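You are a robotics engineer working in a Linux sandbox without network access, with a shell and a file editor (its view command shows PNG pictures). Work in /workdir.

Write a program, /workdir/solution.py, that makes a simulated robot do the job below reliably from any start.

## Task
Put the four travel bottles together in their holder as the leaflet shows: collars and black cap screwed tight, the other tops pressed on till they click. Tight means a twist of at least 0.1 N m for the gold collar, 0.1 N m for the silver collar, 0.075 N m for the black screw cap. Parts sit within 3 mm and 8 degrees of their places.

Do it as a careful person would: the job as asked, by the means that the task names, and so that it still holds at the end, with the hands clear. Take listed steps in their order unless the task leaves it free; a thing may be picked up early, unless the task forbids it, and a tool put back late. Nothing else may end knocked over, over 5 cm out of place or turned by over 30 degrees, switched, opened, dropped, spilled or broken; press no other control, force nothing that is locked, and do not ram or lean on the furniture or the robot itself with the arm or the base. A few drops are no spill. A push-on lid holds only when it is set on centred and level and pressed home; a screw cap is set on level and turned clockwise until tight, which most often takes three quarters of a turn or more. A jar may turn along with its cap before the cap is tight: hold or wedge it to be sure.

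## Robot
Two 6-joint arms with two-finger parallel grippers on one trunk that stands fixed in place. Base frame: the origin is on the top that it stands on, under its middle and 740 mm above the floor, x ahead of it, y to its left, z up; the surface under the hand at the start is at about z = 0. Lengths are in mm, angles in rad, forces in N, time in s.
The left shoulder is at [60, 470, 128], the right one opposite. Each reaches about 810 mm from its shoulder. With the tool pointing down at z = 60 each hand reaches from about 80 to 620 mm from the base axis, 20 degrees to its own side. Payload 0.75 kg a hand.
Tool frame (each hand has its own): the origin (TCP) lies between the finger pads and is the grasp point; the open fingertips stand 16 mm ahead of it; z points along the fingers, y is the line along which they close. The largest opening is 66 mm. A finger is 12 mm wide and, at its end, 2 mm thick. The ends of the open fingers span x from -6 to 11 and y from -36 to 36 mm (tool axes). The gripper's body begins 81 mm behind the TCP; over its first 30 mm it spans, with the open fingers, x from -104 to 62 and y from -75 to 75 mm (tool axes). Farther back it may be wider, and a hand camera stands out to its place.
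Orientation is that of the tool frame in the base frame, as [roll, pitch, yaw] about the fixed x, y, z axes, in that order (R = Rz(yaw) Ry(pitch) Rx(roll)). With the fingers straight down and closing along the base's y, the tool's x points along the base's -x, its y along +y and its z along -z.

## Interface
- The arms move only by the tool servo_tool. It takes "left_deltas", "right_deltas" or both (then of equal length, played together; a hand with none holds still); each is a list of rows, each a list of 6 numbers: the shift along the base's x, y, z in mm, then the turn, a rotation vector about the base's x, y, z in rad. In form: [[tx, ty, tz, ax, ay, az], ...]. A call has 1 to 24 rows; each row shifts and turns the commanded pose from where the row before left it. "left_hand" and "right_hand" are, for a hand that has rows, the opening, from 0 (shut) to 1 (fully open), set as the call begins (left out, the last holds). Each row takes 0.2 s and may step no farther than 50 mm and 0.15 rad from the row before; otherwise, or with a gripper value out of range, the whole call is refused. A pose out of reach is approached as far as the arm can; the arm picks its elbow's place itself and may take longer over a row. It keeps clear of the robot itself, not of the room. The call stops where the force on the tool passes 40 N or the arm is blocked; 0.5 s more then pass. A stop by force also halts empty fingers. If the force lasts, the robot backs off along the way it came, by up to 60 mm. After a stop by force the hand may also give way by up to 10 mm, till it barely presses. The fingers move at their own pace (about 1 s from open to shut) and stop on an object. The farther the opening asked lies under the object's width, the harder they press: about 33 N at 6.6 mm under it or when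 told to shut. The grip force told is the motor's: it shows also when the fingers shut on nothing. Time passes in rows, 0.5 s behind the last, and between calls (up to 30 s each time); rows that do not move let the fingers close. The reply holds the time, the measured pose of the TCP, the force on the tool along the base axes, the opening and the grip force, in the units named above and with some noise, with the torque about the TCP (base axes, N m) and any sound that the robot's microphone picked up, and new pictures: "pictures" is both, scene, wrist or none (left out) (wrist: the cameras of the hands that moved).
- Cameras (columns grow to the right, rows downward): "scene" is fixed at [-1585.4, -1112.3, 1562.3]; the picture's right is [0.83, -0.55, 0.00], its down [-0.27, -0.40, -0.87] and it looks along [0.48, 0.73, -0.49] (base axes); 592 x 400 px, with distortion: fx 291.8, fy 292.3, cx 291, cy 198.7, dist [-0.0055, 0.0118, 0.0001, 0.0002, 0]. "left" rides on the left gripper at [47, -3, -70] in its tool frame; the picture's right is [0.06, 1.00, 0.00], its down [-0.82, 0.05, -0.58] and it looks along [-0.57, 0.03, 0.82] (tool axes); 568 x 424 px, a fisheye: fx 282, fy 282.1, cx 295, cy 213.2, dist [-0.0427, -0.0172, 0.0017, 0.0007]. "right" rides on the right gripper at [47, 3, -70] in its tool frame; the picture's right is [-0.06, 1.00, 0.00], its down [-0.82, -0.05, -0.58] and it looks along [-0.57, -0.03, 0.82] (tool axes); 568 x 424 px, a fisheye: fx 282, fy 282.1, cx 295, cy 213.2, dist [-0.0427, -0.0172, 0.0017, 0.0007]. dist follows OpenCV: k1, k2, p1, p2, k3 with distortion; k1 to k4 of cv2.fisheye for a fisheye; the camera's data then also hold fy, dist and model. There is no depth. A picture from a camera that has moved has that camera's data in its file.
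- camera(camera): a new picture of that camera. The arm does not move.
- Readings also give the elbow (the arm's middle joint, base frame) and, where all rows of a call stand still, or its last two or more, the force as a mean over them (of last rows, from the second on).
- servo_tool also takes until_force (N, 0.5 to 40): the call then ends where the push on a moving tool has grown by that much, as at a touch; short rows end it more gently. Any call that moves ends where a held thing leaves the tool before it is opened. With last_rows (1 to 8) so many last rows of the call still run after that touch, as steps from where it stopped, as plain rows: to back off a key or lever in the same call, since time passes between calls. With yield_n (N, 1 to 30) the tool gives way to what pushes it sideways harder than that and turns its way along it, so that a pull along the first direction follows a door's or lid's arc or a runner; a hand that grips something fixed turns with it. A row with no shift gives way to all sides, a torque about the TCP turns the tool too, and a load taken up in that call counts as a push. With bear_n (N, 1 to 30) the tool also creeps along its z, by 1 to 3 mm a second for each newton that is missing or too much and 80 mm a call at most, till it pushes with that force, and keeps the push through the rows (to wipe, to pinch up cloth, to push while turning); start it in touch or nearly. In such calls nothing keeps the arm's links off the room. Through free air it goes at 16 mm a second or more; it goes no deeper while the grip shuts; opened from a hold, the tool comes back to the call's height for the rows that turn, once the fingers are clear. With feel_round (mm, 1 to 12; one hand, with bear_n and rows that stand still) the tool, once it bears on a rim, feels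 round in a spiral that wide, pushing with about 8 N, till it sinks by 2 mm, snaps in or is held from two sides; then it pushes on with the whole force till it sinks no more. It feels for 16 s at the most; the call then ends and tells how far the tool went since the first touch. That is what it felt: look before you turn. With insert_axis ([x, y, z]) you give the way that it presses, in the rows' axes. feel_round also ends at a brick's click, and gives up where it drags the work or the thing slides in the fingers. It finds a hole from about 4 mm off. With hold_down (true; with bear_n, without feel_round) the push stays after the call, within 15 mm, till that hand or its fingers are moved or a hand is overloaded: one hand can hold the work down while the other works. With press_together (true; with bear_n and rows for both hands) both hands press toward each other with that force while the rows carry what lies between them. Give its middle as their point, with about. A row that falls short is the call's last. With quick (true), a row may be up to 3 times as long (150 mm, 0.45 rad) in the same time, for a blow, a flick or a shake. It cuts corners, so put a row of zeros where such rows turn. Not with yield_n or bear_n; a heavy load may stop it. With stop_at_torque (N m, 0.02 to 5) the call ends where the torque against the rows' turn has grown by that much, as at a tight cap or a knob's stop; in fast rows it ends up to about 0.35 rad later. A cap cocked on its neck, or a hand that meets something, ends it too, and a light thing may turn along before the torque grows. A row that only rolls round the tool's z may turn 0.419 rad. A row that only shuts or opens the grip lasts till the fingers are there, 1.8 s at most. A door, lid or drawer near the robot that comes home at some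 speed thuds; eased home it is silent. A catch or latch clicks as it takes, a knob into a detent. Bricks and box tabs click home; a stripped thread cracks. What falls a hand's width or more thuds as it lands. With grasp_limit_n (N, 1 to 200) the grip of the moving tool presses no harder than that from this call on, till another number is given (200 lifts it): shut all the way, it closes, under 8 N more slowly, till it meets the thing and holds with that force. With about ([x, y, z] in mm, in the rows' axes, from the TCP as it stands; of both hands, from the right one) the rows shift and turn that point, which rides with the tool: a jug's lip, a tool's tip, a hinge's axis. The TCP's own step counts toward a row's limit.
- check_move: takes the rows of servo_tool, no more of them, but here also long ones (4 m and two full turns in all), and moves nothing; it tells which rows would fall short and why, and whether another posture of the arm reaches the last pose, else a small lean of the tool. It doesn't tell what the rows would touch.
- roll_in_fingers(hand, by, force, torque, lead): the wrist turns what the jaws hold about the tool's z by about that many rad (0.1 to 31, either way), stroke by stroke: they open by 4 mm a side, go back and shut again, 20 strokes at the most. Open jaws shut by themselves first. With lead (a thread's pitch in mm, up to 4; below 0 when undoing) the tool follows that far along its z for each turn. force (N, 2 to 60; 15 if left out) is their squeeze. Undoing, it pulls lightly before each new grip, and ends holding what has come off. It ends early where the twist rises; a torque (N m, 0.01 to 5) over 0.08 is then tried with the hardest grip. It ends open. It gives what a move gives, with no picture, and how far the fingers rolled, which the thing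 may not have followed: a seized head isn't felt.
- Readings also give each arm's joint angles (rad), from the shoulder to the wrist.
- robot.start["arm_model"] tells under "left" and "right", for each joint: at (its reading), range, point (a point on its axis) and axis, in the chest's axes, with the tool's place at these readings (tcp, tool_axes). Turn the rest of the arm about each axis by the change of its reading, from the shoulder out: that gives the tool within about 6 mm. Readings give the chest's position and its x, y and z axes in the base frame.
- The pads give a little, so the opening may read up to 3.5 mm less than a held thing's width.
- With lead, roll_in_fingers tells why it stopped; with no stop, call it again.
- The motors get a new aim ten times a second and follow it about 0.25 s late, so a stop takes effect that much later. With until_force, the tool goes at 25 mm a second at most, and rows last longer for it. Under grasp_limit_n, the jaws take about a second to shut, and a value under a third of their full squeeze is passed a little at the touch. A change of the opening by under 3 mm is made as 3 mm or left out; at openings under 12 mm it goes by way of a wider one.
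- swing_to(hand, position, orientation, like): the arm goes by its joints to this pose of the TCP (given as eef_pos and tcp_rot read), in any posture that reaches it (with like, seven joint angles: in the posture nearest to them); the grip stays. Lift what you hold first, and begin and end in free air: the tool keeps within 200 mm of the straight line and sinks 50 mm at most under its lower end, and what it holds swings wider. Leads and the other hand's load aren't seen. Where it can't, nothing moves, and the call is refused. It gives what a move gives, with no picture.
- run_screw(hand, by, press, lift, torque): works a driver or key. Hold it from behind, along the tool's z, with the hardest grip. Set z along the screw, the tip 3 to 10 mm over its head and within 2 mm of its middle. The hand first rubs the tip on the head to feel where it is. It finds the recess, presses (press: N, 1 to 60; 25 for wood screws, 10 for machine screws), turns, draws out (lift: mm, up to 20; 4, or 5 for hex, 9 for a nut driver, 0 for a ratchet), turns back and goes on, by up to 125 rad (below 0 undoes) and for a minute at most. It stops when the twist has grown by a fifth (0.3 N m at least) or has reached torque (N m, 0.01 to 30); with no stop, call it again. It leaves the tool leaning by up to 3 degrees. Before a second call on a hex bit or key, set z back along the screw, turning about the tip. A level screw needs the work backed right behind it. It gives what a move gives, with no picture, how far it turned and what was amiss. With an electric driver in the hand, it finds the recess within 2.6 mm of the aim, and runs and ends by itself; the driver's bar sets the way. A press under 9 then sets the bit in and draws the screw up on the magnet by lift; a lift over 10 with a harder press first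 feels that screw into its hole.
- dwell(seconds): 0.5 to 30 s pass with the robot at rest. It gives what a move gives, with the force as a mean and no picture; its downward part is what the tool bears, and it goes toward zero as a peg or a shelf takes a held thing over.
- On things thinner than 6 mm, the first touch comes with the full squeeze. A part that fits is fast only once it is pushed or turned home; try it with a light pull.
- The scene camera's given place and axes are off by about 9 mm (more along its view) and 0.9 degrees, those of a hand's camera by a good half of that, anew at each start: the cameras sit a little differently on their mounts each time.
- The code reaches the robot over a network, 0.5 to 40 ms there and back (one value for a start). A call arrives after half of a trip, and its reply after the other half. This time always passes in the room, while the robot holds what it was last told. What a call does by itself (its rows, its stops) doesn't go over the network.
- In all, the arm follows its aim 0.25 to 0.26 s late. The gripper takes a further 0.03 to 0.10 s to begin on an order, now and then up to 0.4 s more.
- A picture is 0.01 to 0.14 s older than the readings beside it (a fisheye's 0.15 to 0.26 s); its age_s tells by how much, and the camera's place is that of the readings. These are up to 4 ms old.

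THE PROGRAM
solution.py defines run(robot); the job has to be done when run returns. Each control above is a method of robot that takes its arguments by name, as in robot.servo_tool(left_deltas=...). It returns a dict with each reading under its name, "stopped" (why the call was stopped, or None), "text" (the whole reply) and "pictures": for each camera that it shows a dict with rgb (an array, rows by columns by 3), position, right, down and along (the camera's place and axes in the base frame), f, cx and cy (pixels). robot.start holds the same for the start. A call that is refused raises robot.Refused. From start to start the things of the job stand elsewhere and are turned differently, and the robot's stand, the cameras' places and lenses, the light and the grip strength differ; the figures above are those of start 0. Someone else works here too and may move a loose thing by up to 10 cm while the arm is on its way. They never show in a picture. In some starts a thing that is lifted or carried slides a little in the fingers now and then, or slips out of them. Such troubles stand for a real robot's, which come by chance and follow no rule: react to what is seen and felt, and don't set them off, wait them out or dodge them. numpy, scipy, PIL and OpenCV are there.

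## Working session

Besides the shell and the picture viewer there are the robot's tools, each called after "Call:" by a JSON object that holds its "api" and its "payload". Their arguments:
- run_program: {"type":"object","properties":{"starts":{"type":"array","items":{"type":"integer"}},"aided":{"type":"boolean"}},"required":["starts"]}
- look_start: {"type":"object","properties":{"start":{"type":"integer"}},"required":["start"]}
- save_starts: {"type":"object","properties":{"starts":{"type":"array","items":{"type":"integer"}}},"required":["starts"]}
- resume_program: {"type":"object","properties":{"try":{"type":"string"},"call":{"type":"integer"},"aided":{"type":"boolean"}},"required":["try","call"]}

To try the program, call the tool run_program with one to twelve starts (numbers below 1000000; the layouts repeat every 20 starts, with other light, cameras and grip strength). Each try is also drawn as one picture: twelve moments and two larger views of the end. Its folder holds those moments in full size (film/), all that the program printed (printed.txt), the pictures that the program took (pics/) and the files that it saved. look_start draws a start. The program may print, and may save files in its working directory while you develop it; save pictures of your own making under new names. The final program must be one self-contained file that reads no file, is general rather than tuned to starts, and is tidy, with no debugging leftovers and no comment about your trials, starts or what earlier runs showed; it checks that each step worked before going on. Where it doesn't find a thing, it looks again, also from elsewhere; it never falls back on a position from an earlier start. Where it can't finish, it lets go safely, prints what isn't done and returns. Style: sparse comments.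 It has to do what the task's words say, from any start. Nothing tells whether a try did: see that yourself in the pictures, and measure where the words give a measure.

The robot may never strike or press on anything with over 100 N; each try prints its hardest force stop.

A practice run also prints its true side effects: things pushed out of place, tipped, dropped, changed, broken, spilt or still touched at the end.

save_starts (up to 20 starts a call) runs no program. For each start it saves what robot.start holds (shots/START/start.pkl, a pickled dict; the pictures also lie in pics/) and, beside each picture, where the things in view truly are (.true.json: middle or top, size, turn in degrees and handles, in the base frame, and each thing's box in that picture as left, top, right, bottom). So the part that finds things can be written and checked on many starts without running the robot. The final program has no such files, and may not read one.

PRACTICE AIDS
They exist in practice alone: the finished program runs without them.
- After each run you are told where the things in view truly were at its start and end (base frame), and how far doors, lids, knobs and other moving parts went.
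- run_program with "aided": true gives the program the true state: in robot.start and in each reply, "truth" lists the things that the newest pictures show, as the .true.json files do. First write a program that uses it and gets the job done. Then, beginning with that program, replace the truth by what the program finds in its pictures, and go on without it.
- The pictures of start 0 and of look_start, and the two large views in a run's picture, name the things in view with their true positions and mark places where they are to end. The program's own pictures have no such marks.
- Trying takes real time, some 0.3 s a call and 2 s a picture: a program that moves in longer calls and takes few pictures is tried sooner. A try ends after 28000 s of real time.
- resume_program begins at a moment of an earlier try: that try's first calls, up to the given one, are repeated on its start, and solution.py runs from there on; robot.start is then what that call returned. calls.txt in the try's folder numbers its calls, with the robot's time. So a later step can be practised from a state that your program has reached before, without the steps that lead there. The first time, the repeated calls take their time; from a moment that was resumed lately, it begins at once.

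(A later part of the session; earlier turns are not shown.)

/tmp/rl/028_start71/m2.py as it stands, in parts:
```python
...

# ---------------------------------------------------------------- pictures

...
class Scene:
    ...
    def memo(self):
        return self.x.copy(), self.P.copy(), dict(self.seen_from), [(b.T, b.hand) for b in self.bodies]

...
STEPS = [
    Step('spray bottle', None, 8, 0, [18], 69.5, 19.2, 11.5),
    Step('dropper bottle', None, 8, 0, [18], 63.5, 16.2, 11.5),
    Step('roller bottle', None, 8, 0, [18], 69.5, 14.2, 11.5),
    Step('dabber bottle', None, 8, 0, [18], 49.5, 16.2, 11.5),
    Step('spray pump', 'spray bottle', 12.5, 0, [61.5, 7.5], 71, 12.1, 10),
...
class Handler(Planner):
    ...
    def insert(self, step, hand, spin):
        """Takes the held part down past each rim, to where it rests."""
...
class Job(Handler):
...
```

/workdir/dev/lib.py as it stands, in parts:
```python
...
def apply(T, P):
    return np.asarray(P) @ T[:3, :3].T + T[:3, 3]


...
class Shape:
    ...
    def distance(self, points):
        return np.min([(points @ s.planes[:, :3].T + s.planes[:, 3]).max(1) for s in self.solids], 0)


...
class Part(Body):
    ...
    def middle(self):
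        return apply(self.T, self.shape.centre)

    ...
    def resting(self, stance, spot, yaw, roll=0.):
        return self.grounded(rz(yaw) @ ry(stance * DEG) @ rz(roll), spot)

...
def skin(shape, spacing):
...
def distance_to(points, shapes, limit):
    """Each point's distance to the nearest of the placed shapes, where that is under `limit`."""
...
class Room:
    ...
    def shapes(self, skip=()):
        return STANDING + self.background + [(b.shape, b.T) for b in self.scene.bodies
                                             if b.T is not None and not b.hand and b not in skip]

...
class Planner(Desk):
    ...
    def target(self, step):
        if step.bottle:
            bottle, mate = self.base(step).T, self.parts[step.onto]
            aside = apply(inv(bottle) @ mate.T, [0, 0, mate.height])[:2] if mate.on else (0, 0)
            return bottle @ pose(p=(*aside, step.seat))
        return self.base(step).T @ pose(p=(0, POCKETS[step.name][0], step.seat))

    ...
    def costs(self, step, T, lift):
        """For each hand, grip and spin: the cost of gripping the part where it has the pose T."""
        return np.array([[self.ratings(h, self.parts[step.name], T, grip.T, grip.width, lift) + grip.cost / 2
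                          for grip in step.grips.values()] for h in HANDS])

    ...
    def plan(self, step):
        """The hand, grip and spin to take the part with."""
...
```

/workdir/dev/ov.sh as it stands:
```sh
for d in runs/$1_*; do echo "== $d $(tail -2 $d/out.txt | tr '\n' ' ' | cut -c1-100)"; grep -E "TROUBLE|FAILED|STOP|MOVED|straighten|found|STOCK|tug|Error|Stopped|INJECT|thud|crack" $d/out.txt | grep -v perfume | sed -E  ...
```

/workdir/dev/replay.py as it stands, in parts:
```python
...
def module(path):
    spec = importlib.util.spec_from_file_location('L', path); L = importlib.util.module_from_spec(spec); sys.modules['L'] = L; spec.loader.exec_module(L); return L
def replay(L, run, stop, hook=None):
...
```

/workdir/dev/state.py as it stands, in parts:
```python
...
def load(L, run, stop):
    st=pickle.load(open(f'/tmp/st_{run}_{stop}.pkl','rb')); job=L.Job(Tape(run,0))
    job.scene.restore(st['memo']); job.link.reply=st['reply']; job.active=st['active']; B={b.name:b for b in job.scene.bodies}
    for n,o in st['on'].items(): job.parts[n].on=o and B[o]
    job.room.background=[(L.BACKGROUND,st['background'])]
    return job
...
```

Call:
{"api": "run_program", "payload": {"starts": [101,107,99,121,127,119,94,106,90,91,92,93], "aided": true}}

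```text
start 101: the program ran to its end; ended at 1148 s after 607 calls; force stops 0; side effects: none; picture: runs/031_start101/film.png
truly, at the start (base frame, mm): spray bottle middle [237.0, 236.0, 37.0], turned 9.0 degrees; dropper bottle middle [324.0, 422.0, 34.0], turned 172.0 degrees; roller bottle middle [450.0, 288.0, 37.0], turned -4.0 degrees; dabber bottle middle [144.0, -2.0, 27.0], turned 150.0 degrees; spray pump middle [350.0, -153.0, 51.0], turned -90.0 degrees; pipette middle [350.0, -198.0, 49.0], turned -90.0 degrees; gold collar middle [129.0, 94.0, 7.0], turned -98.0 degrees; blue cap middle [359.0, 56.0, 17.0], turned -77.0 degrees; silver collar middle [436.0, -53.0, 7.0], turned -11.0 degrees; red bulb middle [295.0, 356.0, 9.0], turned 115.0 degrees; roller ball middle [259.0, -166.0, 7.0], turned 84.0 degrees; glass stopper middle [350.0, -288.0, 64.0], turned -90.0 degrees; bottle leaflet middle [603.0, -15.0, 133.0], turned -89.0 degrees; perfume box middle [670.0, -340.0, 63.0], turned -89.0 degrees; perfume box middle [670.0, -418.0, 63.0], turned -92.0 degrees
truly, at the end (base frame, mm): spray bottle middle [290.0, 159.0, 45.0], turned 0.0 degrees; dropper bottle middle [290.0, 94.0, 42.0], turned 90.0 degrees; roller bottle middle [290.0, 37.0, 45.0], turned -1.0 degrees; dabber bottle middle [290.0, -20.0, 35.0], turned 180.0 degrees; blue cap middle [290.0, 159.0, 98.0], turned 175.0 degrees; silver collar middle [290.0, 94.0, 74.0], turned 164.0 degrees; red bulb middle [290.0, 94.0, 98.0], turned -143.0 degrees; black screw cap middle [290.0, 37.0, 87.0], turned 21.0 degrees; glass stopper middle [290.0, -20.0, 56.0], turned -61.0 degrees

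start 107: the program ran to its end; ended at 1008 s after 583 calls; force stops 0; side effects: none; picture: runs/031_start107/film.png
truly, at the start (base frame, mm): spray bottle middle [295.0, 356.0, 37.0], turned 131.0 degrees; dropper bottle middle [353.0, 4.0, 34.0], turned -24.0 degrees; roller bottle middle [179.0, 307.0, 37.0], turned -55.0 degrees; dabber bottle middle [239.0, -101.0, 27.0], turned 12.0 degrees; spray pump middle [350.0, -253.0, 51.0], turned -90.0 degrees; pipette middle [350.0, -298.0, 49.0], turned -90.0 degrees; gold collar middle [225.0, -354.0, 7.0], turned 102.0 degrees; spray head middle [392.0, -303.0, 7.0], turned -63.0 degrees; blue cap middle [387.0, -195.0, 17.0], turned 100.0 degrees; silver collar middle [178.0, -95.0, 7.0], turned 170.0 degrees; red bulb middle [239.0, 102.0, 9.0], turned 158.0 degrees; roller ball middle [406.0, -94.0, 7.0], turned -123.0 degrees; black screw cap middle [239.0, -43.0, 11.0], turned 84.0 degrees; glass stopper middle [350.0, -388.0, 64.0], turned -90.0 degrees; bottle leaflet middle [575.0, 5.0, 133.0], turned -83.0 degrees
truly, at the end (base frame, mm): spray bottle middle [290.0, 60.0, 45.0], turned 90.0 degrees; dropper bottle middle [290.0, -5.0, 42.0], turned 0.0 degrees; roller bottle middle [290.0, -63.0, 45.0], turned -91.0 degrees; dabber bottle middle [290.0, -120.0, 35.0], turned 0.0 degrees; gold collar middle [290.0, 60.0, 80.0], turned 40.0 degrees; blue cap middle [290.0, 60.0, 98.0], turned 80.0 degrees; silver collar middle [290.0, -5.0, 74.0], turned 3.0 degrees; red bulb middle [289.0, -5.0, 98.0], turned -54.0 degrees; black screw cap middle [290.0, -63.0, 87.0], turned -16.0 degrees; glass stopper middle [290.0, -120.0, 56.0], turned -45.0 degrees

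start 99: the program ran to its end; ended at 970 s after 551 calls; force stops 0; side effects: none; picture: runs/031_start99/film.png
truly, at the start (base frame, mm): spray bottle middle [360.0, 330.0, 37.0], turned -144.0 degrees; dropper bottle middle [274.0, 301.0, 34.0], turned -149.0 degrees; roller bottle middle [504.0, 321.0, 37.0], turned -52.0 degrees; dabber bottle middle [60.0, 95.0, 27.0], turned -126.0 degrees; spray pump middle [300.0, -203.0, 51.0], turned -90.0 degrees; pipette middle [300.0, -248.0, 49.0], turned -90.0 degrees; gold collar middle [469.0, -317.0, 7.0], turned 173.0 degrees; spray head middle [166.0, -291.0, 7.0], turned 137.0 degrees; blue cap middle [179.0, -55.0, 17.0], turned 102.0 degrees; silver collar middle [401.0, -62.0, 7.0], turned -34.0 degrees; red bulb middle [51.0, 254.0, 9.0], turned 44.0 degrees; roller ball middle [303.0, 48.0, 7.0], turned -29.0 degrees; black screw cap middle [193.0, -162.0, 11.0], turned 147.0 degrees; glass stopper middle [300.0, -338.0, 64.0], turned -90.0 degrees; bottle leaflet middle [556.0, -71.0, 133.0], turned -90.0 degrees; perfume box middle [620.0, -390.0, 63.0], turned -89.0 degrees
truly, at the end (base frame, mm): spray bottle middle [240.0, 110.0, 45.0], turned 180.0 degrees; dropper bottle middle [240.0, 45.0, 42.0], turned 179.0 degrees; roller bottle middle [240.0, -13.0, 45.0], turned -92.0 degrees; dabber bottle middle [240.0, -70.0, 35.0], turned 0.0 degrees; blue cap middle [240.0, 110.0, 98.0], turned -3.0 degrees; black screw cap middle [240.0, -13.0, 87.0], turned -35.0 degrees; glass stopper middle [240.0, -70.0, 56.0], turned -60.0 degrees; perfume box middle [620.0, -468.0, 63.0], turned -92.0 degrees; perfume box middle [620.0, -546.0, 55.0], turned -88.0 degrees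; perfume box middle [620.0, -390.0, 63.0], turned -89.0 degrees

start 121: the program ran to its end; ended at 651 s after 225 calls; force stops 0; side effects: none; picture: runs/031_start121/film.png
truly, at the start (base frame, mm): spray bottle middle [237.0, 236.0, 37.0], turned 9.0 degrees; dropper bottle middle [324.0, 422.0, 34.0], turned 172.0 degrees; roller bottle middle [450.0, 288.0, 37.0], turned -4.0 degrees; dabber bottle middle [144.0, -2.0, 27.0], turned 150.0 degrees; spray pump middle [350.0, -153.0, 51.0], turned -90.0 degrees; pipette middle [350.0, -198.0, 49.0], turned -90.0 degrees; gold collar middle [129.0, 94.0, 7.0], turned -98.0 degrees; blue cap middle [359.0, 56.0, 17.0], turned -77.0 degrees; silver collar middle [436.0, -53.0, 7.0], turned -11.0 degrees; red bulb middle [295.0, 356.0, 9.0], turned 115.0 degrees; roller ball middle [259.0, -166.0, 7.0], turned 84.0 degrees; black screw cap middle [125.0, -336.0, 11.0], turned -167.0 degrees; glass stopper middle [350.0, -288.0, 64.0], turned -90.0 degrees; bottle leaflet middle [603.0, -15.0, 133.0], turned -89.0 degrees; perfume box middle [670.0, -340.0, 63.0], turned -89.0 degrees
truly, at the end (base frame, mm): spray bottle middle [290.0, 160.0, 45.0], turned 0.0 degrees; dropper bottle middle [290.0, 94.0, 42.0], turned 90.0 degrees; roller bottle middle [290.0, 37.0, 45.0], turned -1.0 degrees; dabber bottle middle [103.0, 16.0, 16.0], turned 155.0 degrees; spray pump middle [350.0, -153.0, 51.0], turned -90.0 degrees; pipette middle [350.0, -198.0, 49.0], turned -90.0 degrees; gold collar middle [129.0, 94.0, 7.0], turned -98.0 degrees; spray head middle [65.0, -132.0, 7.0], turned -83.0 degrees; blue cap middle [359.0, 56.0, 17.0], turned -77.0 degrees; silver collar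 middle [436.0, -53.0, 7.0], turned -11.0 degrees; roller ball middle [259.0, -166.0, 7.0], turned 84.0 degrees; black screw cap middle [125.0, -336.0, 11.0], turned -167.0 degrees; glass stopper middle [350.0, -288.0, 64.0], turned -90.0 degrees

start 127: the program ran to its end; ended at 1041 s after 601 calls; force stops 0; side effects: none; picture: runs/031_start127/film.png
truly, at the start (base frame, mm): spray bottle middle [295.0, 356.0, 37.0], turned 131.0 degrees; dropper bottle middle [353.0, 4.0, 34.0], turned -24.0 degrees; roller bottle middle [179.0, 307.0, 37.0], turned -55.0 degrees; dabber bottle middle [239.0, -101.0, 27.0], turned 12.0 degrees; spray pump middle [350.0, -253.0, 51.0], turned -90.0 degrees; pipette middle [350.0, -298.0, 49.0], turned -90.0 degrees; gold collar middle [225.0, -354.0, 7.0], turned 102.0 degrees; spray head middle [392.0, -303.0, 7.0], turned -63.0 degrees; blue cap middle [387.0, -195.0, 17.0], turned 100.0 degrees; silver collar middle [178.0, -95.0, 7.0], turned 170.0 degrees; red bulb middle [239.0, 102.0, 9.0], turned 158.0 degrees; roller ball middle [406.0, -94.0, 7.0], turned -123.0 degrees; black screw cap middle [239.0, -43.0, 11.0], turned 84.0 degrees; glass stopper middle [350.0, -388.0, 64.0], turned -90.0 degrees; bottle leaflet middle [575.0, 5.0, 133.0], turned -83.0 degrees; perfume box middle [670.0, -440.0, 63.0], turned -89.0 degrees
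truly, at the end (base frame, mm): spray bottle middle [290.0, 60.0, 45.0], turned 89.0 degrees; dropper bottle middle [290.0, -5.0, 42.0], turned 0.0 degrees; roller bottle middle [290.0, -63.0, 45.0], turned -91.0 degrees; dabber bottle middle [290.0, -120.0, 35.0], turned 0.0 degrees; gold collar middle [290.0, 60.0, 80.0], turned 41.0 degrees; blue cap middle [290.0, 60.0, 98.0], turned 51.0 degrees; silver collar middle [290.0, -5.0, 74.0], turned 21.0 degrees; red bulb middle [290.0, -5.0, 98.0], turned 92.0 degrees; black screw cap middle [290.0, -63.0, 87.0], turned -68.0 degrees; glass stopper middle [290.0, -120.0, 56.0], turned -45.0 degrees

start 119: the program ran to its end; ended at 929 s after 548 calls; force stops 0; side effects: none; picture: runs/031_start119/film.png
truly, at the start (base frame, mm): spray bottle middle [360.0, 330.0, 37.0], turned -144.0 degrees; dropper bottle middle [274.0, 301.0, 34.0], turned -149.0 degrees; roller bottle middle [504.0, 321.0, 37.0], turned -52.0 degrees; dabber bottle middle [60.0, 95.0, 27.0], turned -126.0 degrees; spray pump middle [300.0, -203.0, 51.0], turned -90.0 degrees; pipette middle [300.0, -248.0, 49.0], turned -90.0 degrees; gold collar middle [469.0, -317.0, 7.0], turned 173.0 degrees; spray head middle [166.0, -291.0, 7.0], turned 137.0 degrees; blue cap middle [179.0, -55.0, 17.0], turned 102.0 degrees; silver collar middle [401.0, -62.0, 7.0], turned -34.0 degrees; roller ball middle [303.0, 48.0, 7.0], turned -29.0 degrees; black screw cap middle [193.0, -162.0, 11.0], turned 147.0 degrees; glass stopper middle [300.0, -338.0, 64.0], turned -90.0 degrees; bottle leaflet middle [556.0, -71.0, 133.0], turned -90.0 degrees; perfume box middle [620.0, -390.0, 63.0], turned -89.0 degrees
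truly, at the end (base frame, mm): spray bottle middle [240.0, 110.0, 45.0], turned 180.0 degrees; dropper bottle middle [240.0, 45.0, 42.0], turned 180.0 degrees; roller bottle middle [240.0, -13.0, 45.0], turned -91.0 degrees; dabber bottle middle [240.0, -71.0, 35.0], turned 0.0 degrees; blue cap middle [240.0, 110.0, 98.0], turned 105.0 degrees; silver collar middle [240.0, 45.0, 74.0], turned 170.0 degrees; red bulb middle [240.0, 45.0, 98.0], turned 12.0 degrees; black screw cap middle [240.0, -13.0, 87.0], turned 164.0 degrees; glass stopper middle [240.0, -71.0, 56.0], turned -60.0 degrees; perfume box middle [620.0, -468.0, 63.0], turned -92.0 degrees; perfume box middle [620.0, -546.0, 55.0], turned -88.0 degrees; perfume box middle [620.0, -390.0, 63.0], turned -89.0 degrees

start 94: the program ran to its end; ended at 960 s after 268 calls; force stops 0; side effects: none; picture: runs/031_start94/film.png
truly, at the start (base frame, mm): spray bottle middle [267.0, 322.0, 37.0], turned -32.0 degrees; dropper bottle middle [208.0, 148.0, 34.0], turned 59.0 degrees; roller bottle middle [396.0, -71.0, 37.0], turned 175.0 degrees; dabber bottle middle [352.0, 63.0, 27.0], turned -130.0 degrees; spray pump middle [350.0, -253.0, 51.0], turned -90.0 degrees; pipette middle [350.0, -298.0, 49.0], turned -90.0 degrees; gold collar middle [255.0, -439.0, 7.0], turned 122.0 degrees; spray head middle [354.0, -69.0, 7.0], turned 146.0 degrees; blue cap middle [297.0, -291.0, 17.0], turned -118.0 degrees; silver collar middle [312.0, 201.0, 7.0], turned -179.0 degrees; red bulb middle [358.0, 305.0, 9.0], turned -157.0 degrees; roller ball middle [163.0, -169.0, 7.0], turned -148.0 degrees; black screw cap middle [201.0, -94.0, 11.0], turned 76.0 degrees; glass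 stopper middle [350.0, -388.0, 64.0], turned -90.0 degrees; bottle leaflet middle [599.0, -30.0, 133.0], turned -90.0 degrees
truly, at the end (base frame, mm): spray bottle middle [290.0, 60.0, 45.0], turned -90.0 degrees; dropper bottle middle [403.0, -73.0, 15.0], turned -152.0 degrees; roller bottle middle [430.0, -93.0, 37.0], turned 128.0 degrees; dabber bottle middle [355.0, 67.0, 27.0], turned -119.0 degrees; spray pump middle [350.0, -253.0, 51.0], turned -90.0 degrees; pipette middle [350.0, -298.0, 49.0], turned -90.0 degrees; gold collar middle [255.0, -439.0, 7.0], turned 122.0 degrees; spray head middle [334.0, -93.0, 7.0], turned 144.0 degrees; blue cap middle [297.0, -291.0, 17.0], turned -118.0 degrees; roller ball middle [163.0, -169.0, 7.0], turned -148.0 degrees; black screw cap middle [201.0, -94.0, 11.0], turned 76.0 degrees; glass stopper middle [350.0, -388.0, 64.0], turned -90.0 degrees

start 106: the program ran to its end; ended at 899 s after 541 calls; force stops 0; side effects: none; picture: runs/031_start106/film.png
truly, at the start (base frame, mm): spray bottle middle [265.0, 157.0, 37.0], turned -113.0 degrees; dropper bottle middle [86.0, 183.0, 34.0], turned 123.0 degrees; roller bottle middle [304.0, -22.0, 37.0], turned 84.0 degrees; dabber bottle middle [301.0, 44.0, 27.0], turned -1.0 degrees; spray pump middle [300.0, -303.0, 51.0], turned -90.0 degrees; pipette middle [300.0, -348.0, 49.0], turned -90.0 degrees; gold collar middle [344.0, -226.0, 7.0], turned -143.0 degrees; spray head middle [292.0, -94.0, 7.0], turned -52.0 degrees; blue cap middle [167.0, -215.0, 17.0], turned 140.0 degrees; silver collar middle [311.0, 229.0, 7.0], turned 138.0 degrees; red bulb middle [355.0, -67.0, 9.0], turned -129.0 degrees; roller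 ball middle [174.0, -274.0, 7.0], turned 47.0 degrees; black screw cap middle [157.0, -10.0, 11.0], turned -95.0 degrees; glass stopper middle [300.0, -438.0, 64.0], turned -90.0 degrees; bottle leaflet middle [518.0, 14.0, 133.0], turned -86.0 degrees
truly, at the end (base frame, mm): spray bottle middle [240.0, 10.0, 45.0], turned -90.0 degrees; dropper bottle middle [240.0, -55.0, 42.0], turned 180.0 degrees; roller bottle middle [240.0, -113.0, 45.0], turned 89.0 degrees; dabber bottle middle [240.0, -170.0, 35.0], turned 0.0 degrees; spray pump middle [240.0, 10.0, 63.0], turned -18.0 degrees; gold collar middle [240.0, 10.0, 80.0], turned 59.0 degrees; spray head middle [240.0, 10.0, 106.0], turned -172.0 degrees; blue cap middle [240.0, 10.0, 98.0], turned -46.0 degrees; silver collar middle [240.0, -55.0, 74.0], turned -94.0 degrees; red bulb middle [240.0, -55.0, 98.0], turned 60.0 degrees; black screw cap middle [240.0, -113.0, 87.0], turned 144.0 degrees; glass stopper middle [240.0, -170.0, 56.0], turned -30.0 degrees; perfume box middle [620.0, -490.0, 63.0], turned -89.0 degrees; perfume box middle [620.0, -568.0, 63.0], turned -92.0 degrees

start 90: the program ran to its end; ended at 945 s after 548 calls; force stops 0; side effects: none; picture: runs/031_start90/film.png
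truly, at the start (base frame, mm): spray bottle middle [248.0, 466.0, 37.0], turned 15.0 degrees; dropper bottle middle [328.0, 304.0, 34.0], turned -85.0 degrees; roller bottle middle [333.0, 59.0, 37.0], turned 55.0 degrees; dabber bottle middle [78.0, 49.0, 27.0], turned 57.0 degrees; spray pump middle [300.0, -152.0, 51.0], turned -90.0 degrees; pipette middle [300.0, -197.0, 49.0], turned -90.0 degrees; gold collar middle [123.0, 158.0, 7.0], turned 119.0 degrees; spray head middle [397.0, -124.0, 7.0], turned -132.0 degrees; blue cap middle [384.0, -260.0, 17.0], turned -86.0 degrees; silver collar middle [401.0, 343.0, 7.0], turned -147.0 degrees; red bulb middle [272.0, 274.0, 9.0], turned -144.0 degrees; roller ball middle [315.0, -88.0, 7.0], turned 162.0 degrees; glass stopper middle [300.0, -287.0, 64.0], turned -90.0 degrees; perfume box middle [620.0, -418.0, 63.0], turned -92.0 degrees; perfume box middle [620.0, -496.0, 55.0], turned -88.0 degrees; perfume box middle [620.0, -340.0, 63.0], turned -89.0 degrees
truly, at the end (base frame, mm): spray bottle middle [240.0, 160.0, 45.0], turned 0.0 degrees; dropper bottle middle [240.0, 95.0, 42.0], turned -90.0 degrees; roller bottle middle [240.0, 37.0, 45.0], turned -3.0 degrees; dabber bottle middle [239.0, -20.0, 35.0], turned 180.0 degrees; blue cap middle [240.0, 160.0, 98.0], turned -162.0 degrees; silver collar middle [240.0, 95.0, 74.0], turned 23.0 degrees; black screw cap middle [240.0, 37.0, 87.0], turned -166.0 degrees; glass stopper middle [239.0, -20.0, 56.0], turned -60.0 degrees; perfume box middle [620.0, -496.0, 55.0], turned -88.0 degrees; perfume box middle [620.0, -418.0, 63.0], turned -92.0 degrees; perfume box middle [620.0, -340.0, 63.0], turned -89.0 degrees

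start 91: the program ran to its end; ended at 984 s after 576 calls; force stops 0; side effects: none; picture: runs/031_start91/film.png
truly, at the start (base frame, mm): spray bottle middle [231.0, 231.0, 37.0], turned 109.0 degrees; dropper bottle middle [83.0, 89.0, 34.0], turned 32.0 degrees; roller bottle middle [472.0, 44.0, 37.0], turned 58.0 degrees; dabber bottle middle [325.0, 447.0, 27.0], turned 22.0 degrees; spray pump middle [350.0, -203.0, 51.0], turned -90.0 degrees; pipette middle [350.0, -248.0, 49.0], turned -90.0 degrees; gold collar middle [186.0, -67.0, 7.0], turned 95.0 degrees; spray head middle [299.0, -326.0, 7.0], turned -137.0 degrees; blue cap middle [421.0, -102.0, 17.0], turned -173.0 degrees; silver collar middle [342.0, -38.0, 7.0], turned 165.0 degrees; red bulb middle [342.0, 45.0, 9.0], turned 143.0 degrees; roller ball middle [458.0, -197.0, 7.0], turned -122.0 degrees; black screw cap middle [172.0, -261.0, 11.0], turned -123.0 degrees; glass stopper middle [350.0, -338.0, 64.0], turned -90.0 degrees; bottle leaflet middle [602.0, 22.0, 133.0], turned -91.0 degrees
truly, at the end (base frame, mm): spray bottle middle [291.0, 110.0, 45.0], turned 90.0 degrees; dropper bottle middle [290.0, 45.0, 42.0], turned -90.0 degrees; roller bottle middle [290.0, -13.0, 45.0], turned -2.0 degrees; dabber bottle middle [289.0, -71.0, 35.0], turned 0.0 degrees; blue cap middle [291.0, 110.0, 98.0], turned -176.0 degrees; silver collar middle [290.0, 45.0, 74.0], turned -150.0 degrees; red bulb middle [290.0, 45.0, 98.0], turned 163.0 degrees; black screw cap middle [290.0, -13.0, 87.0], turned 118.0 degrees; glass stopper middle [289.0, -71.0, 56.0], turned -46.0 degrees

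start 92: the program ran to its end; ended at 882 s after 529 calls; force stops 0; side effects: none; picture: runs/031_start92/film.png
truly, at the start (base frame, mm): spray bottle middle [211.0, 337.0, 37.0], turned 132.0 degrees; dropper bottle middle [372.0, 242.0, 34.0], turned 95.0 degrees; roller bottle middle [324.0, 101.0, 37.0], turned -160.0 degrees; dabber bottle middle [342.0, -55.0, 27.0], turned 150.0 degrees; spray pump middle [300.0, -303.0, 51.0], turned -90.0 degrees; pipette middle [300.0, -348.0, 49.0], turned -90.0 degrees; gold collar middle [374.0, -253.0, 7.0], turned 103.0 degrees; spray head middle [389.0, -4.0, 7.0], turned 115.0 degrees; blue cap middle [226.0, -489.0, 17.0], turned -172.0 degrees; silver collar middle [337.0, 36.0, 7.0], turned 142.0 degrees; red bulb middle [156.0, -59.0, 9.0], turned 63.0 degrees; roller ball middle [287.0, -112.0, 7.0], turned 44.0 degrees; black screw cap middle [248.0, -270.0, 11.0], turned -142.0 degrees; glass stopper middle [300.0, -438.0, 64.0], turned -90.0 degrees; bottle leaflet middle [549.0, -80.0, 133.0], turned -90.0 degrees
truly, at the end (base frame, mm): spray bottle middle [240.0, 10.0, 45.0], turned 89.0 degrees; dropper bottle middle [240.0, -55.0, 42.0], turned 89.0 degrees; roller bottle middle [240.0, -113.0, 45.0], turned 179.0 degrees; dabber bottle middle [240.0, -170.0, 35.0], turned -180.0 degrees; pipette middle [240.0, -54.0, 55.0], turned -41.0 degrees; spray head middle [240.0, 10.0, 106.0], turned 115.0 degrees; blue cap middle [240.0, 10.0, 98.0], turned -6.0 degrees; silver collar middle [240.0, -55.0, 74.0], turned -34.0 degrees; red bulb middle [240.0, -54.0, 98.0], turned -4.0 degrees; roller ball middle [240.0, -113.0, 86.0], turned 47.0 degrees; black screw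 cap middle [240.0, -113.0, 87.0], turned 145.0 degrees; glass stopper middle [240.0, -170.0, 56.0], turned -30.0 degrees; perfume box middle [620.0, -490.0, 63.0], turned -89.0 degrees; perfume box middle [620.0, -568.0, 63.0], turned -92.0 degrees

start 93: the program ran to its end; ended at 912 s after 531 calls; force stops 0; side effects: none; picture: runs/031_start93/film.png
truly, at the start (base frame, mm): spray bottle middle [376.0, 277.0, 37.0], turned 96.0 degrees; dropper bottle middle [434.0, 254.0, 34.0], turned 47.0 degrees; roller bottle middle [99.0, 130.0, 37.0], turned 81.0 degrees; dabber bottle middle [319.0, 218.0, 27.0], turned -146.0 degrees; spray pump middle [350.0, -203.0, 51.0], turned -90.0 degrees; pipette middle [350.0, -248.0, 49.0], turned -90.0 degrees; gold collar middle [476.0, -310.0, 7.0], turned -95.0 degrees; spray head middle [226.0, -337.0, 7.0], turned 128.0 degrees; blue cap middle [104.0, 7.0, 17.0], turned 113.0 degrees; silver collar middle [352.0, 31.0, 7.0], turned 141.0 degrees; red bulb middle [159.0, 31.0, 9.0], turned 84.0 degrees; roller ball middle [399.0, -94.0, 7.0], turned -92.0 degrees; black screw cap middle [361.0, -40.0, 11.0], turned 120.0 degrees; glass stopper middle [350.0, -338.0, 64.0], turned -90.0 degrees; bottle leaflet middle [563.0, 3.0, 133.0], turned -92.0 degrees
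truly, at the end (base frame, mm): spray bottle middle [290.0, 109.0, 45.0], turned 90.0 degrees; dropper bottle middle [290.0, 45.0, 42.0], turned 0.0 degrees; roller bottle middle [290.0, -14.0, 45.0], turned 90.0 degrees; dabber bottle middle [290.0, -70.0, 35.0], turned 180.0 degrees; blue cap middle [290.0, 109.0, 98.0], turned -150.0 degrees; black screw cap middle [290.0, -14.0, 87.0], turned -44.0 degrees; glass stopper middle [290.0, -70.0, 56.0], turned -31.0 degrees
```

```bash
cd /workdir; bash dev/ov.sh 031 22
```

```text
== runs/031_start101 [606 1145s] ALL DONE cpu 93.425365489 
[26] found pipette 0.78 [509 -198 z8 tilt90] (350 -198 z12 yaw-90 tilt0)
[26] BAD STOCK pipette (350 -198 z12 yaw-90 tilt0)
 MOVED 102 bottle leaflet [604.0, -15.0, 133.0] [609.0, -13.0, 133.0] -89.0 -87.0 0
[105] TROUBLE Trouble('missed') F[ 1 1 -7] op 16.0 0N
[108] TROUBLE Lost('not where it was') F[1 0 5] op 16.0 0N
[110] found pipette 0.72 [578 -232 z7 tilt90] (350 -198 z12 yaw-90 tilt0)
[110] TROUBLE Lost('no way to grip it') F[-12 -8 -5] op 66.0 0N
[140] found pipette 0.88 [348 -206 z13 tilt1] (350 -198 z12 yaw-90 tilt0)
== runs/031_start106 [540 894s] ALL DONE cpu 42.752648777000005 
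== runs/031_start107 [582 1004s] ALL DONE cpu 54.403751635 
[552] TROUBLE Lost('not where it was') F[ 1 0 -5] op 66.0 0N
[554] found blue cap 0.88 [193 3 z17 tilt90] (189 3 z-7 yaw0 tilt90)
== runs/031_start119 [547 925s] ALL DONE cpu 43.438539329 
 MOVED 69 blue cap [179.0, -55.0, 17.0] [147.0, -7.0, 17.0] 102.0 28.0 90
[511] TROUBLE Lost('not where it was') F[ 0 -1 3] op 65.5 0N
[513] found blue cap 0.85 [144 -8 z17 tilt90] (147 -7 z-6 yaw28 tilt90)
== runs/031_start121 Stopped (no way to grip it). Not in place: dabber bottle, spray pump, pipette, roller ball, glass st
[28] found spray head 0.80 [64 -133 z0 tilt0] (65 -132 z0 yaw-83 tilt0)
 STOP 71 servo_tool stopped in row 5 (left hand): the held thing left the tool; the commanded pose is now the measured one
[71] TROUBLE Trouble('not in the fingers') F[ 0 3 -1] op 0.0 23N
[75] found dabber bottle 0.84 [113 -46 z16 tilt90] (114 -46 z0 yaw150 tilt90)
[77] TROUBLE Lost('not where it was') F[-1 1 4] op 34.0 0N
[79] found dabber bottle 0.78 [103 14 z16 tilt90] (103 16 z0 yaw155 tilt90)
[79] TROUBLE Lost('no way to grip it') F[-2 0 -5] op 66.0 0N
[104] found dabber bottle 0.90 [101 14 z16 tilt90] (103 16 z0 yaw155 tilt90)
[104] TROUBLE Lost('no way to grip it') F[4 5 5] op 66.0 0N
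[127] found dabber bottle 0.74 [102 13 z16 tilt90] (103 16 z0 yaw155 tilt90)
[127] TROUBLE Lost('no way to grip it') F[ 2 -4 -3] op 66.0 0N
[151] found dabber bottle 0.87 [101 13 z16 tilt90] (103 16 z0 yaw155 tilt90)
[151] TROUBLE Lost('no way to grip it') F[2 5 5] op 66.0 0N
[175] found dabber bottle 0.86 [101 13 z16 tilt90] (103 16 z0 yaw155 tilt90)
[175] TROUBLE Lost('no way to grip it') F[3 2 5] op 66.0 0N
[200] found dabber bottle 0.91 [100 14 z16 tilt90] (103 16 z0 yaw155 tilt90)
[200] TROUBLE Lost('no way to grip it') F[5 4 4] op 66.0 0N
[223] found dabber bottle 0.78 [101 11 z16 tilt90] (103 16 z0 yaw155 tilt90)
[223] TROUBLE Lost('no way to grip it') F[ 2 -4 -5] op 66.0 0N
[224] FAILED dabber bottle
Stopped (no way to grip it). Not in place: dabber bottle, spray pump, pipette, roller ball, glass stopper, gold collar, silver collar, black screw cap
== runs/031_start127 [600 1037s] ALL DONE cpu 59.579274987000005 
[287] TROUBLE Trouble('out of reach') F[-4 8 -4] op 22.8 33N
[527] TROUBLE Lost('not where it was') F[ 0 0 -6] op 65.8 0N
[529] found red bulb 0.87 [196 7 z9 tilt90] (192 7 z-3 yaw2 tilt88)
== runs/031_start90 [547 941s] ALL DONE cpu 47.260158317000005 
 MOVED 266 silver collar [401.0, 343.0, 7.0] [373.0, 270.0, 7.0] -147.0 -149.0 0
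[267] TROUBLE Lost('not where it was') F[ 1 -2 5] op 42.5 0N
[269] found silver collar 0.83 [371 270 z-0 tilt0] (373 270 z0 yaw-149 tilt0)
== runs/031_start91 [575 981s] ALL DONE cpu 43.517115073999996 
== runs/031_start92 [528 878s] ALL DONE cpu 48.401044930999994 
== runs/031_start93 [530 909s] ALL DONE cpu 41.991754867 
== runs/031_start94 Stopped (no way to grip it). Not in place: dropper bottle, roller bottle, dabber bottle, spray pump,
 MOVED 44 roller bottle [396.0, -71.0, 37.0] [430.0, -93.0, 37.0] 175.0 128.0 0
 MOVED 44 dabber bottle [352.0, 63.0, 27.0] [355.0, 67.0, 27.0] -130.0 -119.0 0
 MOVED 44 spray head [354.0, -69.0, 7.0] [334.0, -93.0, 7.0] 146.0 144.0 0
 STOP 44 servo_tool stopped in row 11 (left hand): the held thing left the tool; the commanded pose is now the measured one
 TEXT 44 heard: thud
[44] TROUBLE Blocked('stopped on the way') F[-7 12 -5] op 0.0 23N
[77] NOT found dropper bottle 0.56 False (403 -73 z0 yaw-152 tilt90)
[77] TROUBLE Trouble('not found') F[4 4 3] op 66.1 0N
[104] NOT found dropper bottle 0.40 False (403 -73 z0 yaw-152 tilt90)
[104] TROUBLE Trouble('not found') F[ 3 -4 -4] op 66.1 0N
[131] NOT found dropper bottle 0.40 False (403 -73 z0 yaw-152 tilt90)
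[131] TROUBLE Trouble('not found') F[3 3 4] op 66.1 0N
[160] NOT found dropper bottle 0.45 False (403 -73 z0 yaw-152 tilt90)
[160] TROUBLE Trouble('not found') F[10 12 0] op 66.1 0N
[189] found dropper bottle 0.78 [401 -72 z15 tilt90] (403 -73 z0 yaw-152 tilt90)
[189] TROUBLE Lost('no way to grip it') F[4 3 4] op 66.1 0N
[216] NOT found dropper bottle 0.37 False (403 -73 z0 yaw-152 tilt90)
[216] TROUBLE Trouble('not found') F[-14 -12 -2] op 66.1 0N
[242] NOT found dropper bottle 0.35 False (403 -73 z0 yaw-152 tilt90)
[242] TROUBLE Trouble('not found') F[2 1 4] op 66.1 0N
[266] found dropper bottle 0.80 [401 -72 z15 tilt90] (403 -73 z0 yaw-152 tilt90)
[266] TROUBLE Lost('no way to grip it') F[-4 -3 0] op 66.1 0N
== runs/031_start99 [550 967s] ALL DONE cpu 52.359052241 
```

```bash
cd /workdir && for d in runs/0*; do if [ -f $d/out.txt ] && ! grep -q INJECT $d/out.txt; then n=$(grep -c "left the tool" $d/out.txt); [ $n -gt 0 ] && { echo "== $d $n"; grep -B3 "left the tool" $d/out.txt | grep -E "take|left the tool" | cut -c1-120; }; fi; done; ls -d runs/0* | wc -l; sed -n 1,6p runs/031_start101/out.txt | cut -c1-200
```

```text
== runs/014_start0 1
   STOP 221 servo_tool stopped in row 5 (right hand): the held thing left the tool; the commanded pose is now the measur
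== runs/014_start14 2
   STOP 211 servo_tool stopped in row 2 (left hand): the held thing left the tool; the commanded pose is now the measure
   STOP 317 servo_tool stopped in row 2 (left hand): the held thing left the tool; the commanded pose is now the measure
== runs/028_start85 1
[26 77s] spray bottle take left 0 [400 60 z-0 tilt0] (395 60 z0 yaw-126 tilt0)
[41 111s] dropper bottle take left 0 [191 201 z-0 tilt0] (187 201 z0 yaw22 tilt0)
   STOP 46 servo_tool stopped in row 5 (left hand): the held thing left the tool; the commanded pose is now the measured
== runs/028_start87 1
   STOP 494 servo_tool stopped in row 3 (left hand): the held thing left the tool; the commanded pose is now the measure
== runs/031_start121 1
[53 150s] roller bottle take left 0 [453 285 z-0 tilt0] (450 288 z0 yaw-4 tilt0)
[66 174s] dabber bottle take left 0 [143 -2 z0 tilt0] (144 -2 z0 yaw150 tilt0)
   STOP 71 servo_tool stopped in row 5 (left hand): the held thing left the tool; the commanded pose is now the measured
== runs/031_start94 1
   STOP 44 servo_tool stopped in row 11 (left hand): the held thing left the tool; the commanded pose is now the measure
114
[26 76s]   found pipette 0.78 [509 -198 z8 tilt90] (350 -198 z12 yaw-90 tilt0)
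[26 76s] stock [291.  65.] True 94 93 89 93 92 92 90 94 89 91 85 86 78 90
[26 76s] BAD STOCK pipette (350 -198 z12 yaw-90 tilt0)
[26 76s] spray bottle take left 0 [240 232 z0 tilt0] (237 236 z0 yaw9 tilt0)
[38 114s]   left  [-0.1  0.1 -0. ] (290 160 z8 yaw0 tilt0) None
[38 114s] dropper bottle take left 0 [330 418 z-0 tilt0] (324 422 z0 yaw172 tilt0)
```

```bash
cd /workdir && cat dev/m_fault.py | sed -n 48,120p; cat dev/state.py; cat /tmp/h.py; cat /tmp/q.py
```

```text
    except Exception: log('FAILED', st.name); _tb.print_exc(file=_sys.stdout); raise
Job.carry_out = co
import os as _os
START = int(_os.getcwd().split('start')[-1]) if 'start' in _os.getcwd() else -1

import os as _os, random as _rnd
START = int(_os.getcwd().split('start')[-1]) if 'start' in _os.getcwd() else -1
_names = [s.name for s in STEPS]
_r = _rnd.Random(START)
DROPS = {_names[(START * 3 + k * 5) % 14]: _r.uniform(.1, 1) for k in range(3)}
DEAF = {_names[6 + START % 2], _names[11 + START % 3]} if START % 2 else set()
_travel = Hand.travel
def travel(s, goal, opening=None, look=False):
    p = s.held
    if p and p.name in DROPS:
        f = DROPS.pop(p.name); path = s.route(goal, s.opening)
        s.arm.run(path[:max(1, int(f * len(path)))], .75)
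        log('INJECT drop', p.name, '%.2f' % f, s.tool[:3, 3].round())
        s.grip(min(STROKE, s.opening + 12), 4); s.grip(0, 6)
        raise Blocked('stopped on the way')
    return _travel(s, goal, opening, look)
Hand.travel = travel
CUR = [None]
_call = Link.call
def call(s, *a, **k):
    r = _call(s, *a, **k)
    if CUR[0] in DEAF and 'snap' in s.heard: s.heard = ''; log('INJECT deaf', CUR[0])
    return r
Link.call = call
_co2 = Job.carry_out
FAILED = set()
def co2(d, st):
    CUR[0] = st.name
    if st.bottle in FAILED: return
    try: return _co2(d, st)
    except Trouble:
        FAILED.add(st.bottle or st.name); log('INJECT go on'); d.withdraw()
Job.carry_out = co2
run = harness(run)
"""state.py run call: replays a fault run to that call and pickles the scene state"""
import sys, os, pickle
sys.path.insert(0,'/workdir/dev')
from replay import *
def state(run, stop):
    src=open(f'/workdir/runs/{run}/solution.py').read()
    d=f'/tmp/rl/{run}'; os.makedirs(d,exist_ok=True); os.chdir(d)
    src=src.replace("_pk.dump((name, k, r), s.f); s.f.flush()","pass"); open('m2.py','w').write(src)
    L=module(d+'/m2.py'); out=sys.stdout
    job=replay(L,run,stop); sys.stdout=out
    st=dict(memo=job.scene.memo(),reply=job.link.reply,active=job.active,on={n:p.on and p.on.name for n,p in job.parts.items()},background=job.room.background[0][1])
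    pickle.dump(st,open(f'/tmp/st_{run}_{stop}.pkl','wb'))
def load(L, run, stop):
    st=pickle.load(open(f'/tmp/st_{run}_{stop}.pkl','rb')); job=L.Job(Tape(run,0))
    job.scene.restore(st['memo']); job.link.reply=st['reply']; job.active=st['active']; B={b.name:b for b in job.scene.bodies}
    for n,o in st['on'].items(): job.parts[n].on=o and B[o]
    job.room.background=[(L.BACKGROUND,st['background'])]
    return job
if __name__=='__main__': state(sys.argv[1],int(sys.argv[2]))
def views(L, run, stop):
    out=[]
    for d in pickle.load(open(f'/tmp/st_{run}_{stop}.pkl','rb'))['views']:
        v=L.View.__new__(L.View); v.__dict__.update(d); v.lens=L.Lens.__new__(L.Lens); v.lens.__dict__.update(d['lens']); out.append(v)
    return out
import sys; sys.path.insert(0,'/workdir/dev')
from replay import *
import os, cv2
run=sys.argv[1]; stop=int(sys.argv[2]); name=sys.argv[3]; at=np.array(eval(sys.argv[4]),float)
src=open(f'/workdir/runs/{run}/solution.py').read()
d=f'/tmp/rl/{run}'; os.makedirs(d,exist_ok=True); os.chdir(d)
src=src.replace("_pk.dump((name, k, r), s.f); s.f.flush()","pass"); open('m2.py','w').write(src)
L=module(d+'/m2.py'); out=sys.stdout
V=[]; f=L.Scene.view
def view(s,h,p):
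    v=f(s,h,p); V.append(v); return v
L.Scene.view=view
job=replay(L,run,stop); sys.stdout=out
st=dict(memo=job.scene.memo(),reply=job.link.reply,active=job.active,on={n:p.on and p.on.name for n,p in job.parts.items()},background=job.room.background[0][1],
  views=[dict(v.__dict__,lens=v.lens.__dict__) for v in V])
pickle.dump(st,open(f'/tmp/st_{run}_{stop}.pkl','wb'))
import sys; sys.path.insert(0,'/workdir/dev')
from state import *
import time
L=module('/workdir/dev/lib.py')
for run,n,name in (('67',110,'pipette'),('63',78,'dabber bottle'),('66',62,'roller bottle'),('66',125,'glass stopper'),('65',143,'spray pump'),('60',197,'gold collar')):
    job=load(L,'021_start'+run,n); st=L.STEP_OF[name]; p=job.parts[name]
    print(name,p.middle.round(),p.T[:3,2].round(2))
    c=job.costs(st,p.T,33); print('  start',{k:round(v,1) for k,v in zip(st.grips,c.min((0,2)).tolist()) if v<99})
    t=time.time()
    for i,pl in enumerate(job.places(st)):
        if i<3: print('  place',round(pl.onward,1),pl.costs is not None and {k:round(v,1) for k,v in zip(st.grips,pl.costs.min((0,2)).tolist()) if v<99})
    print('  ',i,round(time.time()-t,1))
```

```bash
cd /workdir && cat dev/replay.py; cat > dev/steps.py <<'EOF'
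"""steps.py run...: replays runs and pickles the scene state at the start of each step"""
import sys, os, pickle
sys.path.insert(0,'/workdir/dev')
from replay import *
for run in sys.argv[1:]:
    src=open(f'/workdir/runs/{run}/solution.py').read()
    d=f'/tmp/rl/{run}'; os.makedirs(d,exist_ok=True); os.chdir(d)
    src=src.replace("_pk.dump((name, k, r), s.f); s.f.flush()","pass"); open('m2.py','w').write(src)
    L=module(d+'/m2.py'); out=sys.stdout
    f=L.Job.carry_out
    def co(job,step,f=f):
        st=dict(memo=job.scene.memo(),reply={k:v for k,v in job.link.reply.items() if k!='pictures'},active=job.active,on={n:p.on and p.on.name for n,p in job.parts.items()},background=job.room.background[0][1])
        pickle.dump(st,open(f'/tmp/st_{run}_s{L.STEPS.index(step)}.pkl','wb'))
        return f(job,step)
    L.Job.carry_out=co
    replay(L,run,9999); sys.stdout=out; print(run,'ok')
EOF
(python dev/steps.py 031_start106 031_start107 031_start99 > /tmp/s1.txt 2>&1 &) ; python dev/steps.py 031_start91 031_start92 031_start93; sleep 5; cat /tmp/s1.txt; ls /tmp/st_031* | wc -l
```

```text
"""replay(run, libfile, stop): runs the job on the recorded replies; returns at call `stop`"""
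import sys, pickle, importlib.util, numpy as np
np.set_printoptions(precision=2,suppress=True,linewidth=200)
class Done(BaseException): pass
class Tape:
    Refused = type('Refused', (Exception,), {})
    def __init__(s, run, stop):
        s.f = open(f'/workdir/runs/{run}/calls.pkl', 'rb'); s.start = pickle.load(s.f)[2]; s.n = 0; s.stop = stop; s.off = None
    def __getattr__(s, name):
        def call(**k):
            if s.n >= s.stop: raise Done
            try: n, kk, r = pickle.load(s.f)
            except EOFError: raise Done
            s.n += 1
            if s.off is None and (n != name or set(k) != set(kk) or any(np.shape(k[x]) != np.shape(kk[x]) or abs(np.array(k[x]) - kk[x]).max() > .05 for x in k if 'deltas' in x)):
                s.off = s.n; print('diverged at', s.n)
            return r
        return call
def module(path):
    spec = importlib.util.spec_from_file_location('L', path); L = importlib.util.module_from_spec(spec); sys.modules['L'] = L; spec.loader.exec_module(L); return L
def replay(L, run, stop, hook=None):
    tape = Tape(run, stop); jobs = []; init = L.Job.__init__
    def keep(s, r): init(s, r); jobs.append(s)
    L.Job.__init__ = keep
    if hook: hook(tape)
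    try: L.run(tape)
    except Done: pass
    L.Job.__init__ = init
    return jobs[0]
031_start91 ok
031_start92 ok
031_start93 ok
83
```

```bash
cd /workdir && cat > dev/feas.py <<'EOF'
"""feas.py runs steps n: share of random drop poses for which a plan exists"""
import sys; sys.path.insert(0,'/workdir/dev')
from state import *
import time, collections, math
L=module('/workdir/dev/lib.py')
def drops(job, st, n, rng):
    p=job.parts[st.name]; a=p.middle[:2]; b=job.target(st)[:2,3]; pts=L.skin(p.shape,6); pts=pts[p.shape.distance(pts)<.5]; pts=np.vstack([pts,p.shape.corners[::3]])
    out=[]
    while len(out)<n:
        spot=a+(b-a)*(rng.random() if rng.random()<.5 else 0)+rng.normal(0,35,2)
        u=rng.random()
        if p.square: stance=L.LYING if u<.8 else L.UPRIGHT
        elif 'collar' in p.name: stance=L.UPRIGHT if u<.6 else L.INVERTED if u<.85 else L.LYING
        elif p.name in L.HANGS: stance=L.LYING
        else: stance=L.LYING if u<.7 else L.UPRIGHT
        T=p.resting(stance,spot,rng.random()*2*math.pi)
        if L.distance_to(L.apply(T,pts),job.room.shapes([p]),20).min()>0: out.append(T)
    return out
if __name__=='__main__':
  runs=sys.argv[1].split(','); steps=eval(sys.argv[2]); n=int(sys.argv[3])
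  for k in steps:
    st=L.STEPS[k]; C=collections.Counter(); t=time.time(); bad=[]
    for run in runs:
        job=load(L,'031_start'+run,f's{k}'); p=job.parts[st.name]
        for i,T in enumerate(drops(job,st,n,np.random.default_rng(k*1000+int(run)))):
            p.T,p.on=T,None
            try: job.plan(st); C['ok']+=1; continue
            except L.Trouble: pass
            if np.isfinite(job.costs(st,T,33).min()): why='noplace'
            else:
                loose=[(q,q.T) for q in job.parts.values() if q is not p and not q.on]
                for q,_ in loose: q.T=None
                why='loose' if np.isfinite(job.costs(st,T,33).min()) else 'fixture'
                for q,U in loose: q.T=U
            C[why]+=1; bad.append('%s#%d %s %s %s'%(run,i,why,p.middle[:2].round(),T[:3,2].round(1)))
    print(st.name,dict(C),'%.0fs'%(time.time()-t),flush=True)
    if len(sys.argv)>4: print('   '+'\n   '.join(bad),flush=True)
EOF
cat /tmp/s1.txt; (timeout 560 python dev/feas.py 106,107,99,91,92,93 "[0,1,2,3,4,5,6]" 8 > /tmp/f1.txt 2>&1 &); timeout 560 python dev/feas.py 106,107,99,91,92,93 "[7,8,9,10,11,12,13]" 8; cat /tmp/f1.txt
```

```text
031_start106 ok
031_start107 ok
031_start99 ok
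glass stopper {'ok': 43, 'fixture': 4, 'loose': 1} 59s
gold collar {'fixture': 13, 'ok': 34, 'noplace': 1} 18s
silver collar {'ok': 34, 'noplace': 13, 'fixture': 1} 40s
black screw cap {'ok': 48} 62s
spray head {'fixture': 2, 'ok': 33, 'noplace': 13} 43s
red bulb {'ok': 48} 51s
blue cap {'ok': 48} 51s
spray bottle {'ok': 44, 'noplace': 4} 34s
dropper bottle {'ok': 41, 'noplace': 7} 40s
roller bottle {'ok': 42, 'noplace': 6} 33s
dabber bottle {'ok': 43, 'noplace': 4, 'loose': 1} 31s
spray pump {'ok': 35, 'fixture': 11, 'loose': 2} 20s
pipette {'fixture': 18, 'ok': 27, 'loose': 3} 22s
roller ball {'ok': 47, 'loose': 1} 47s
```

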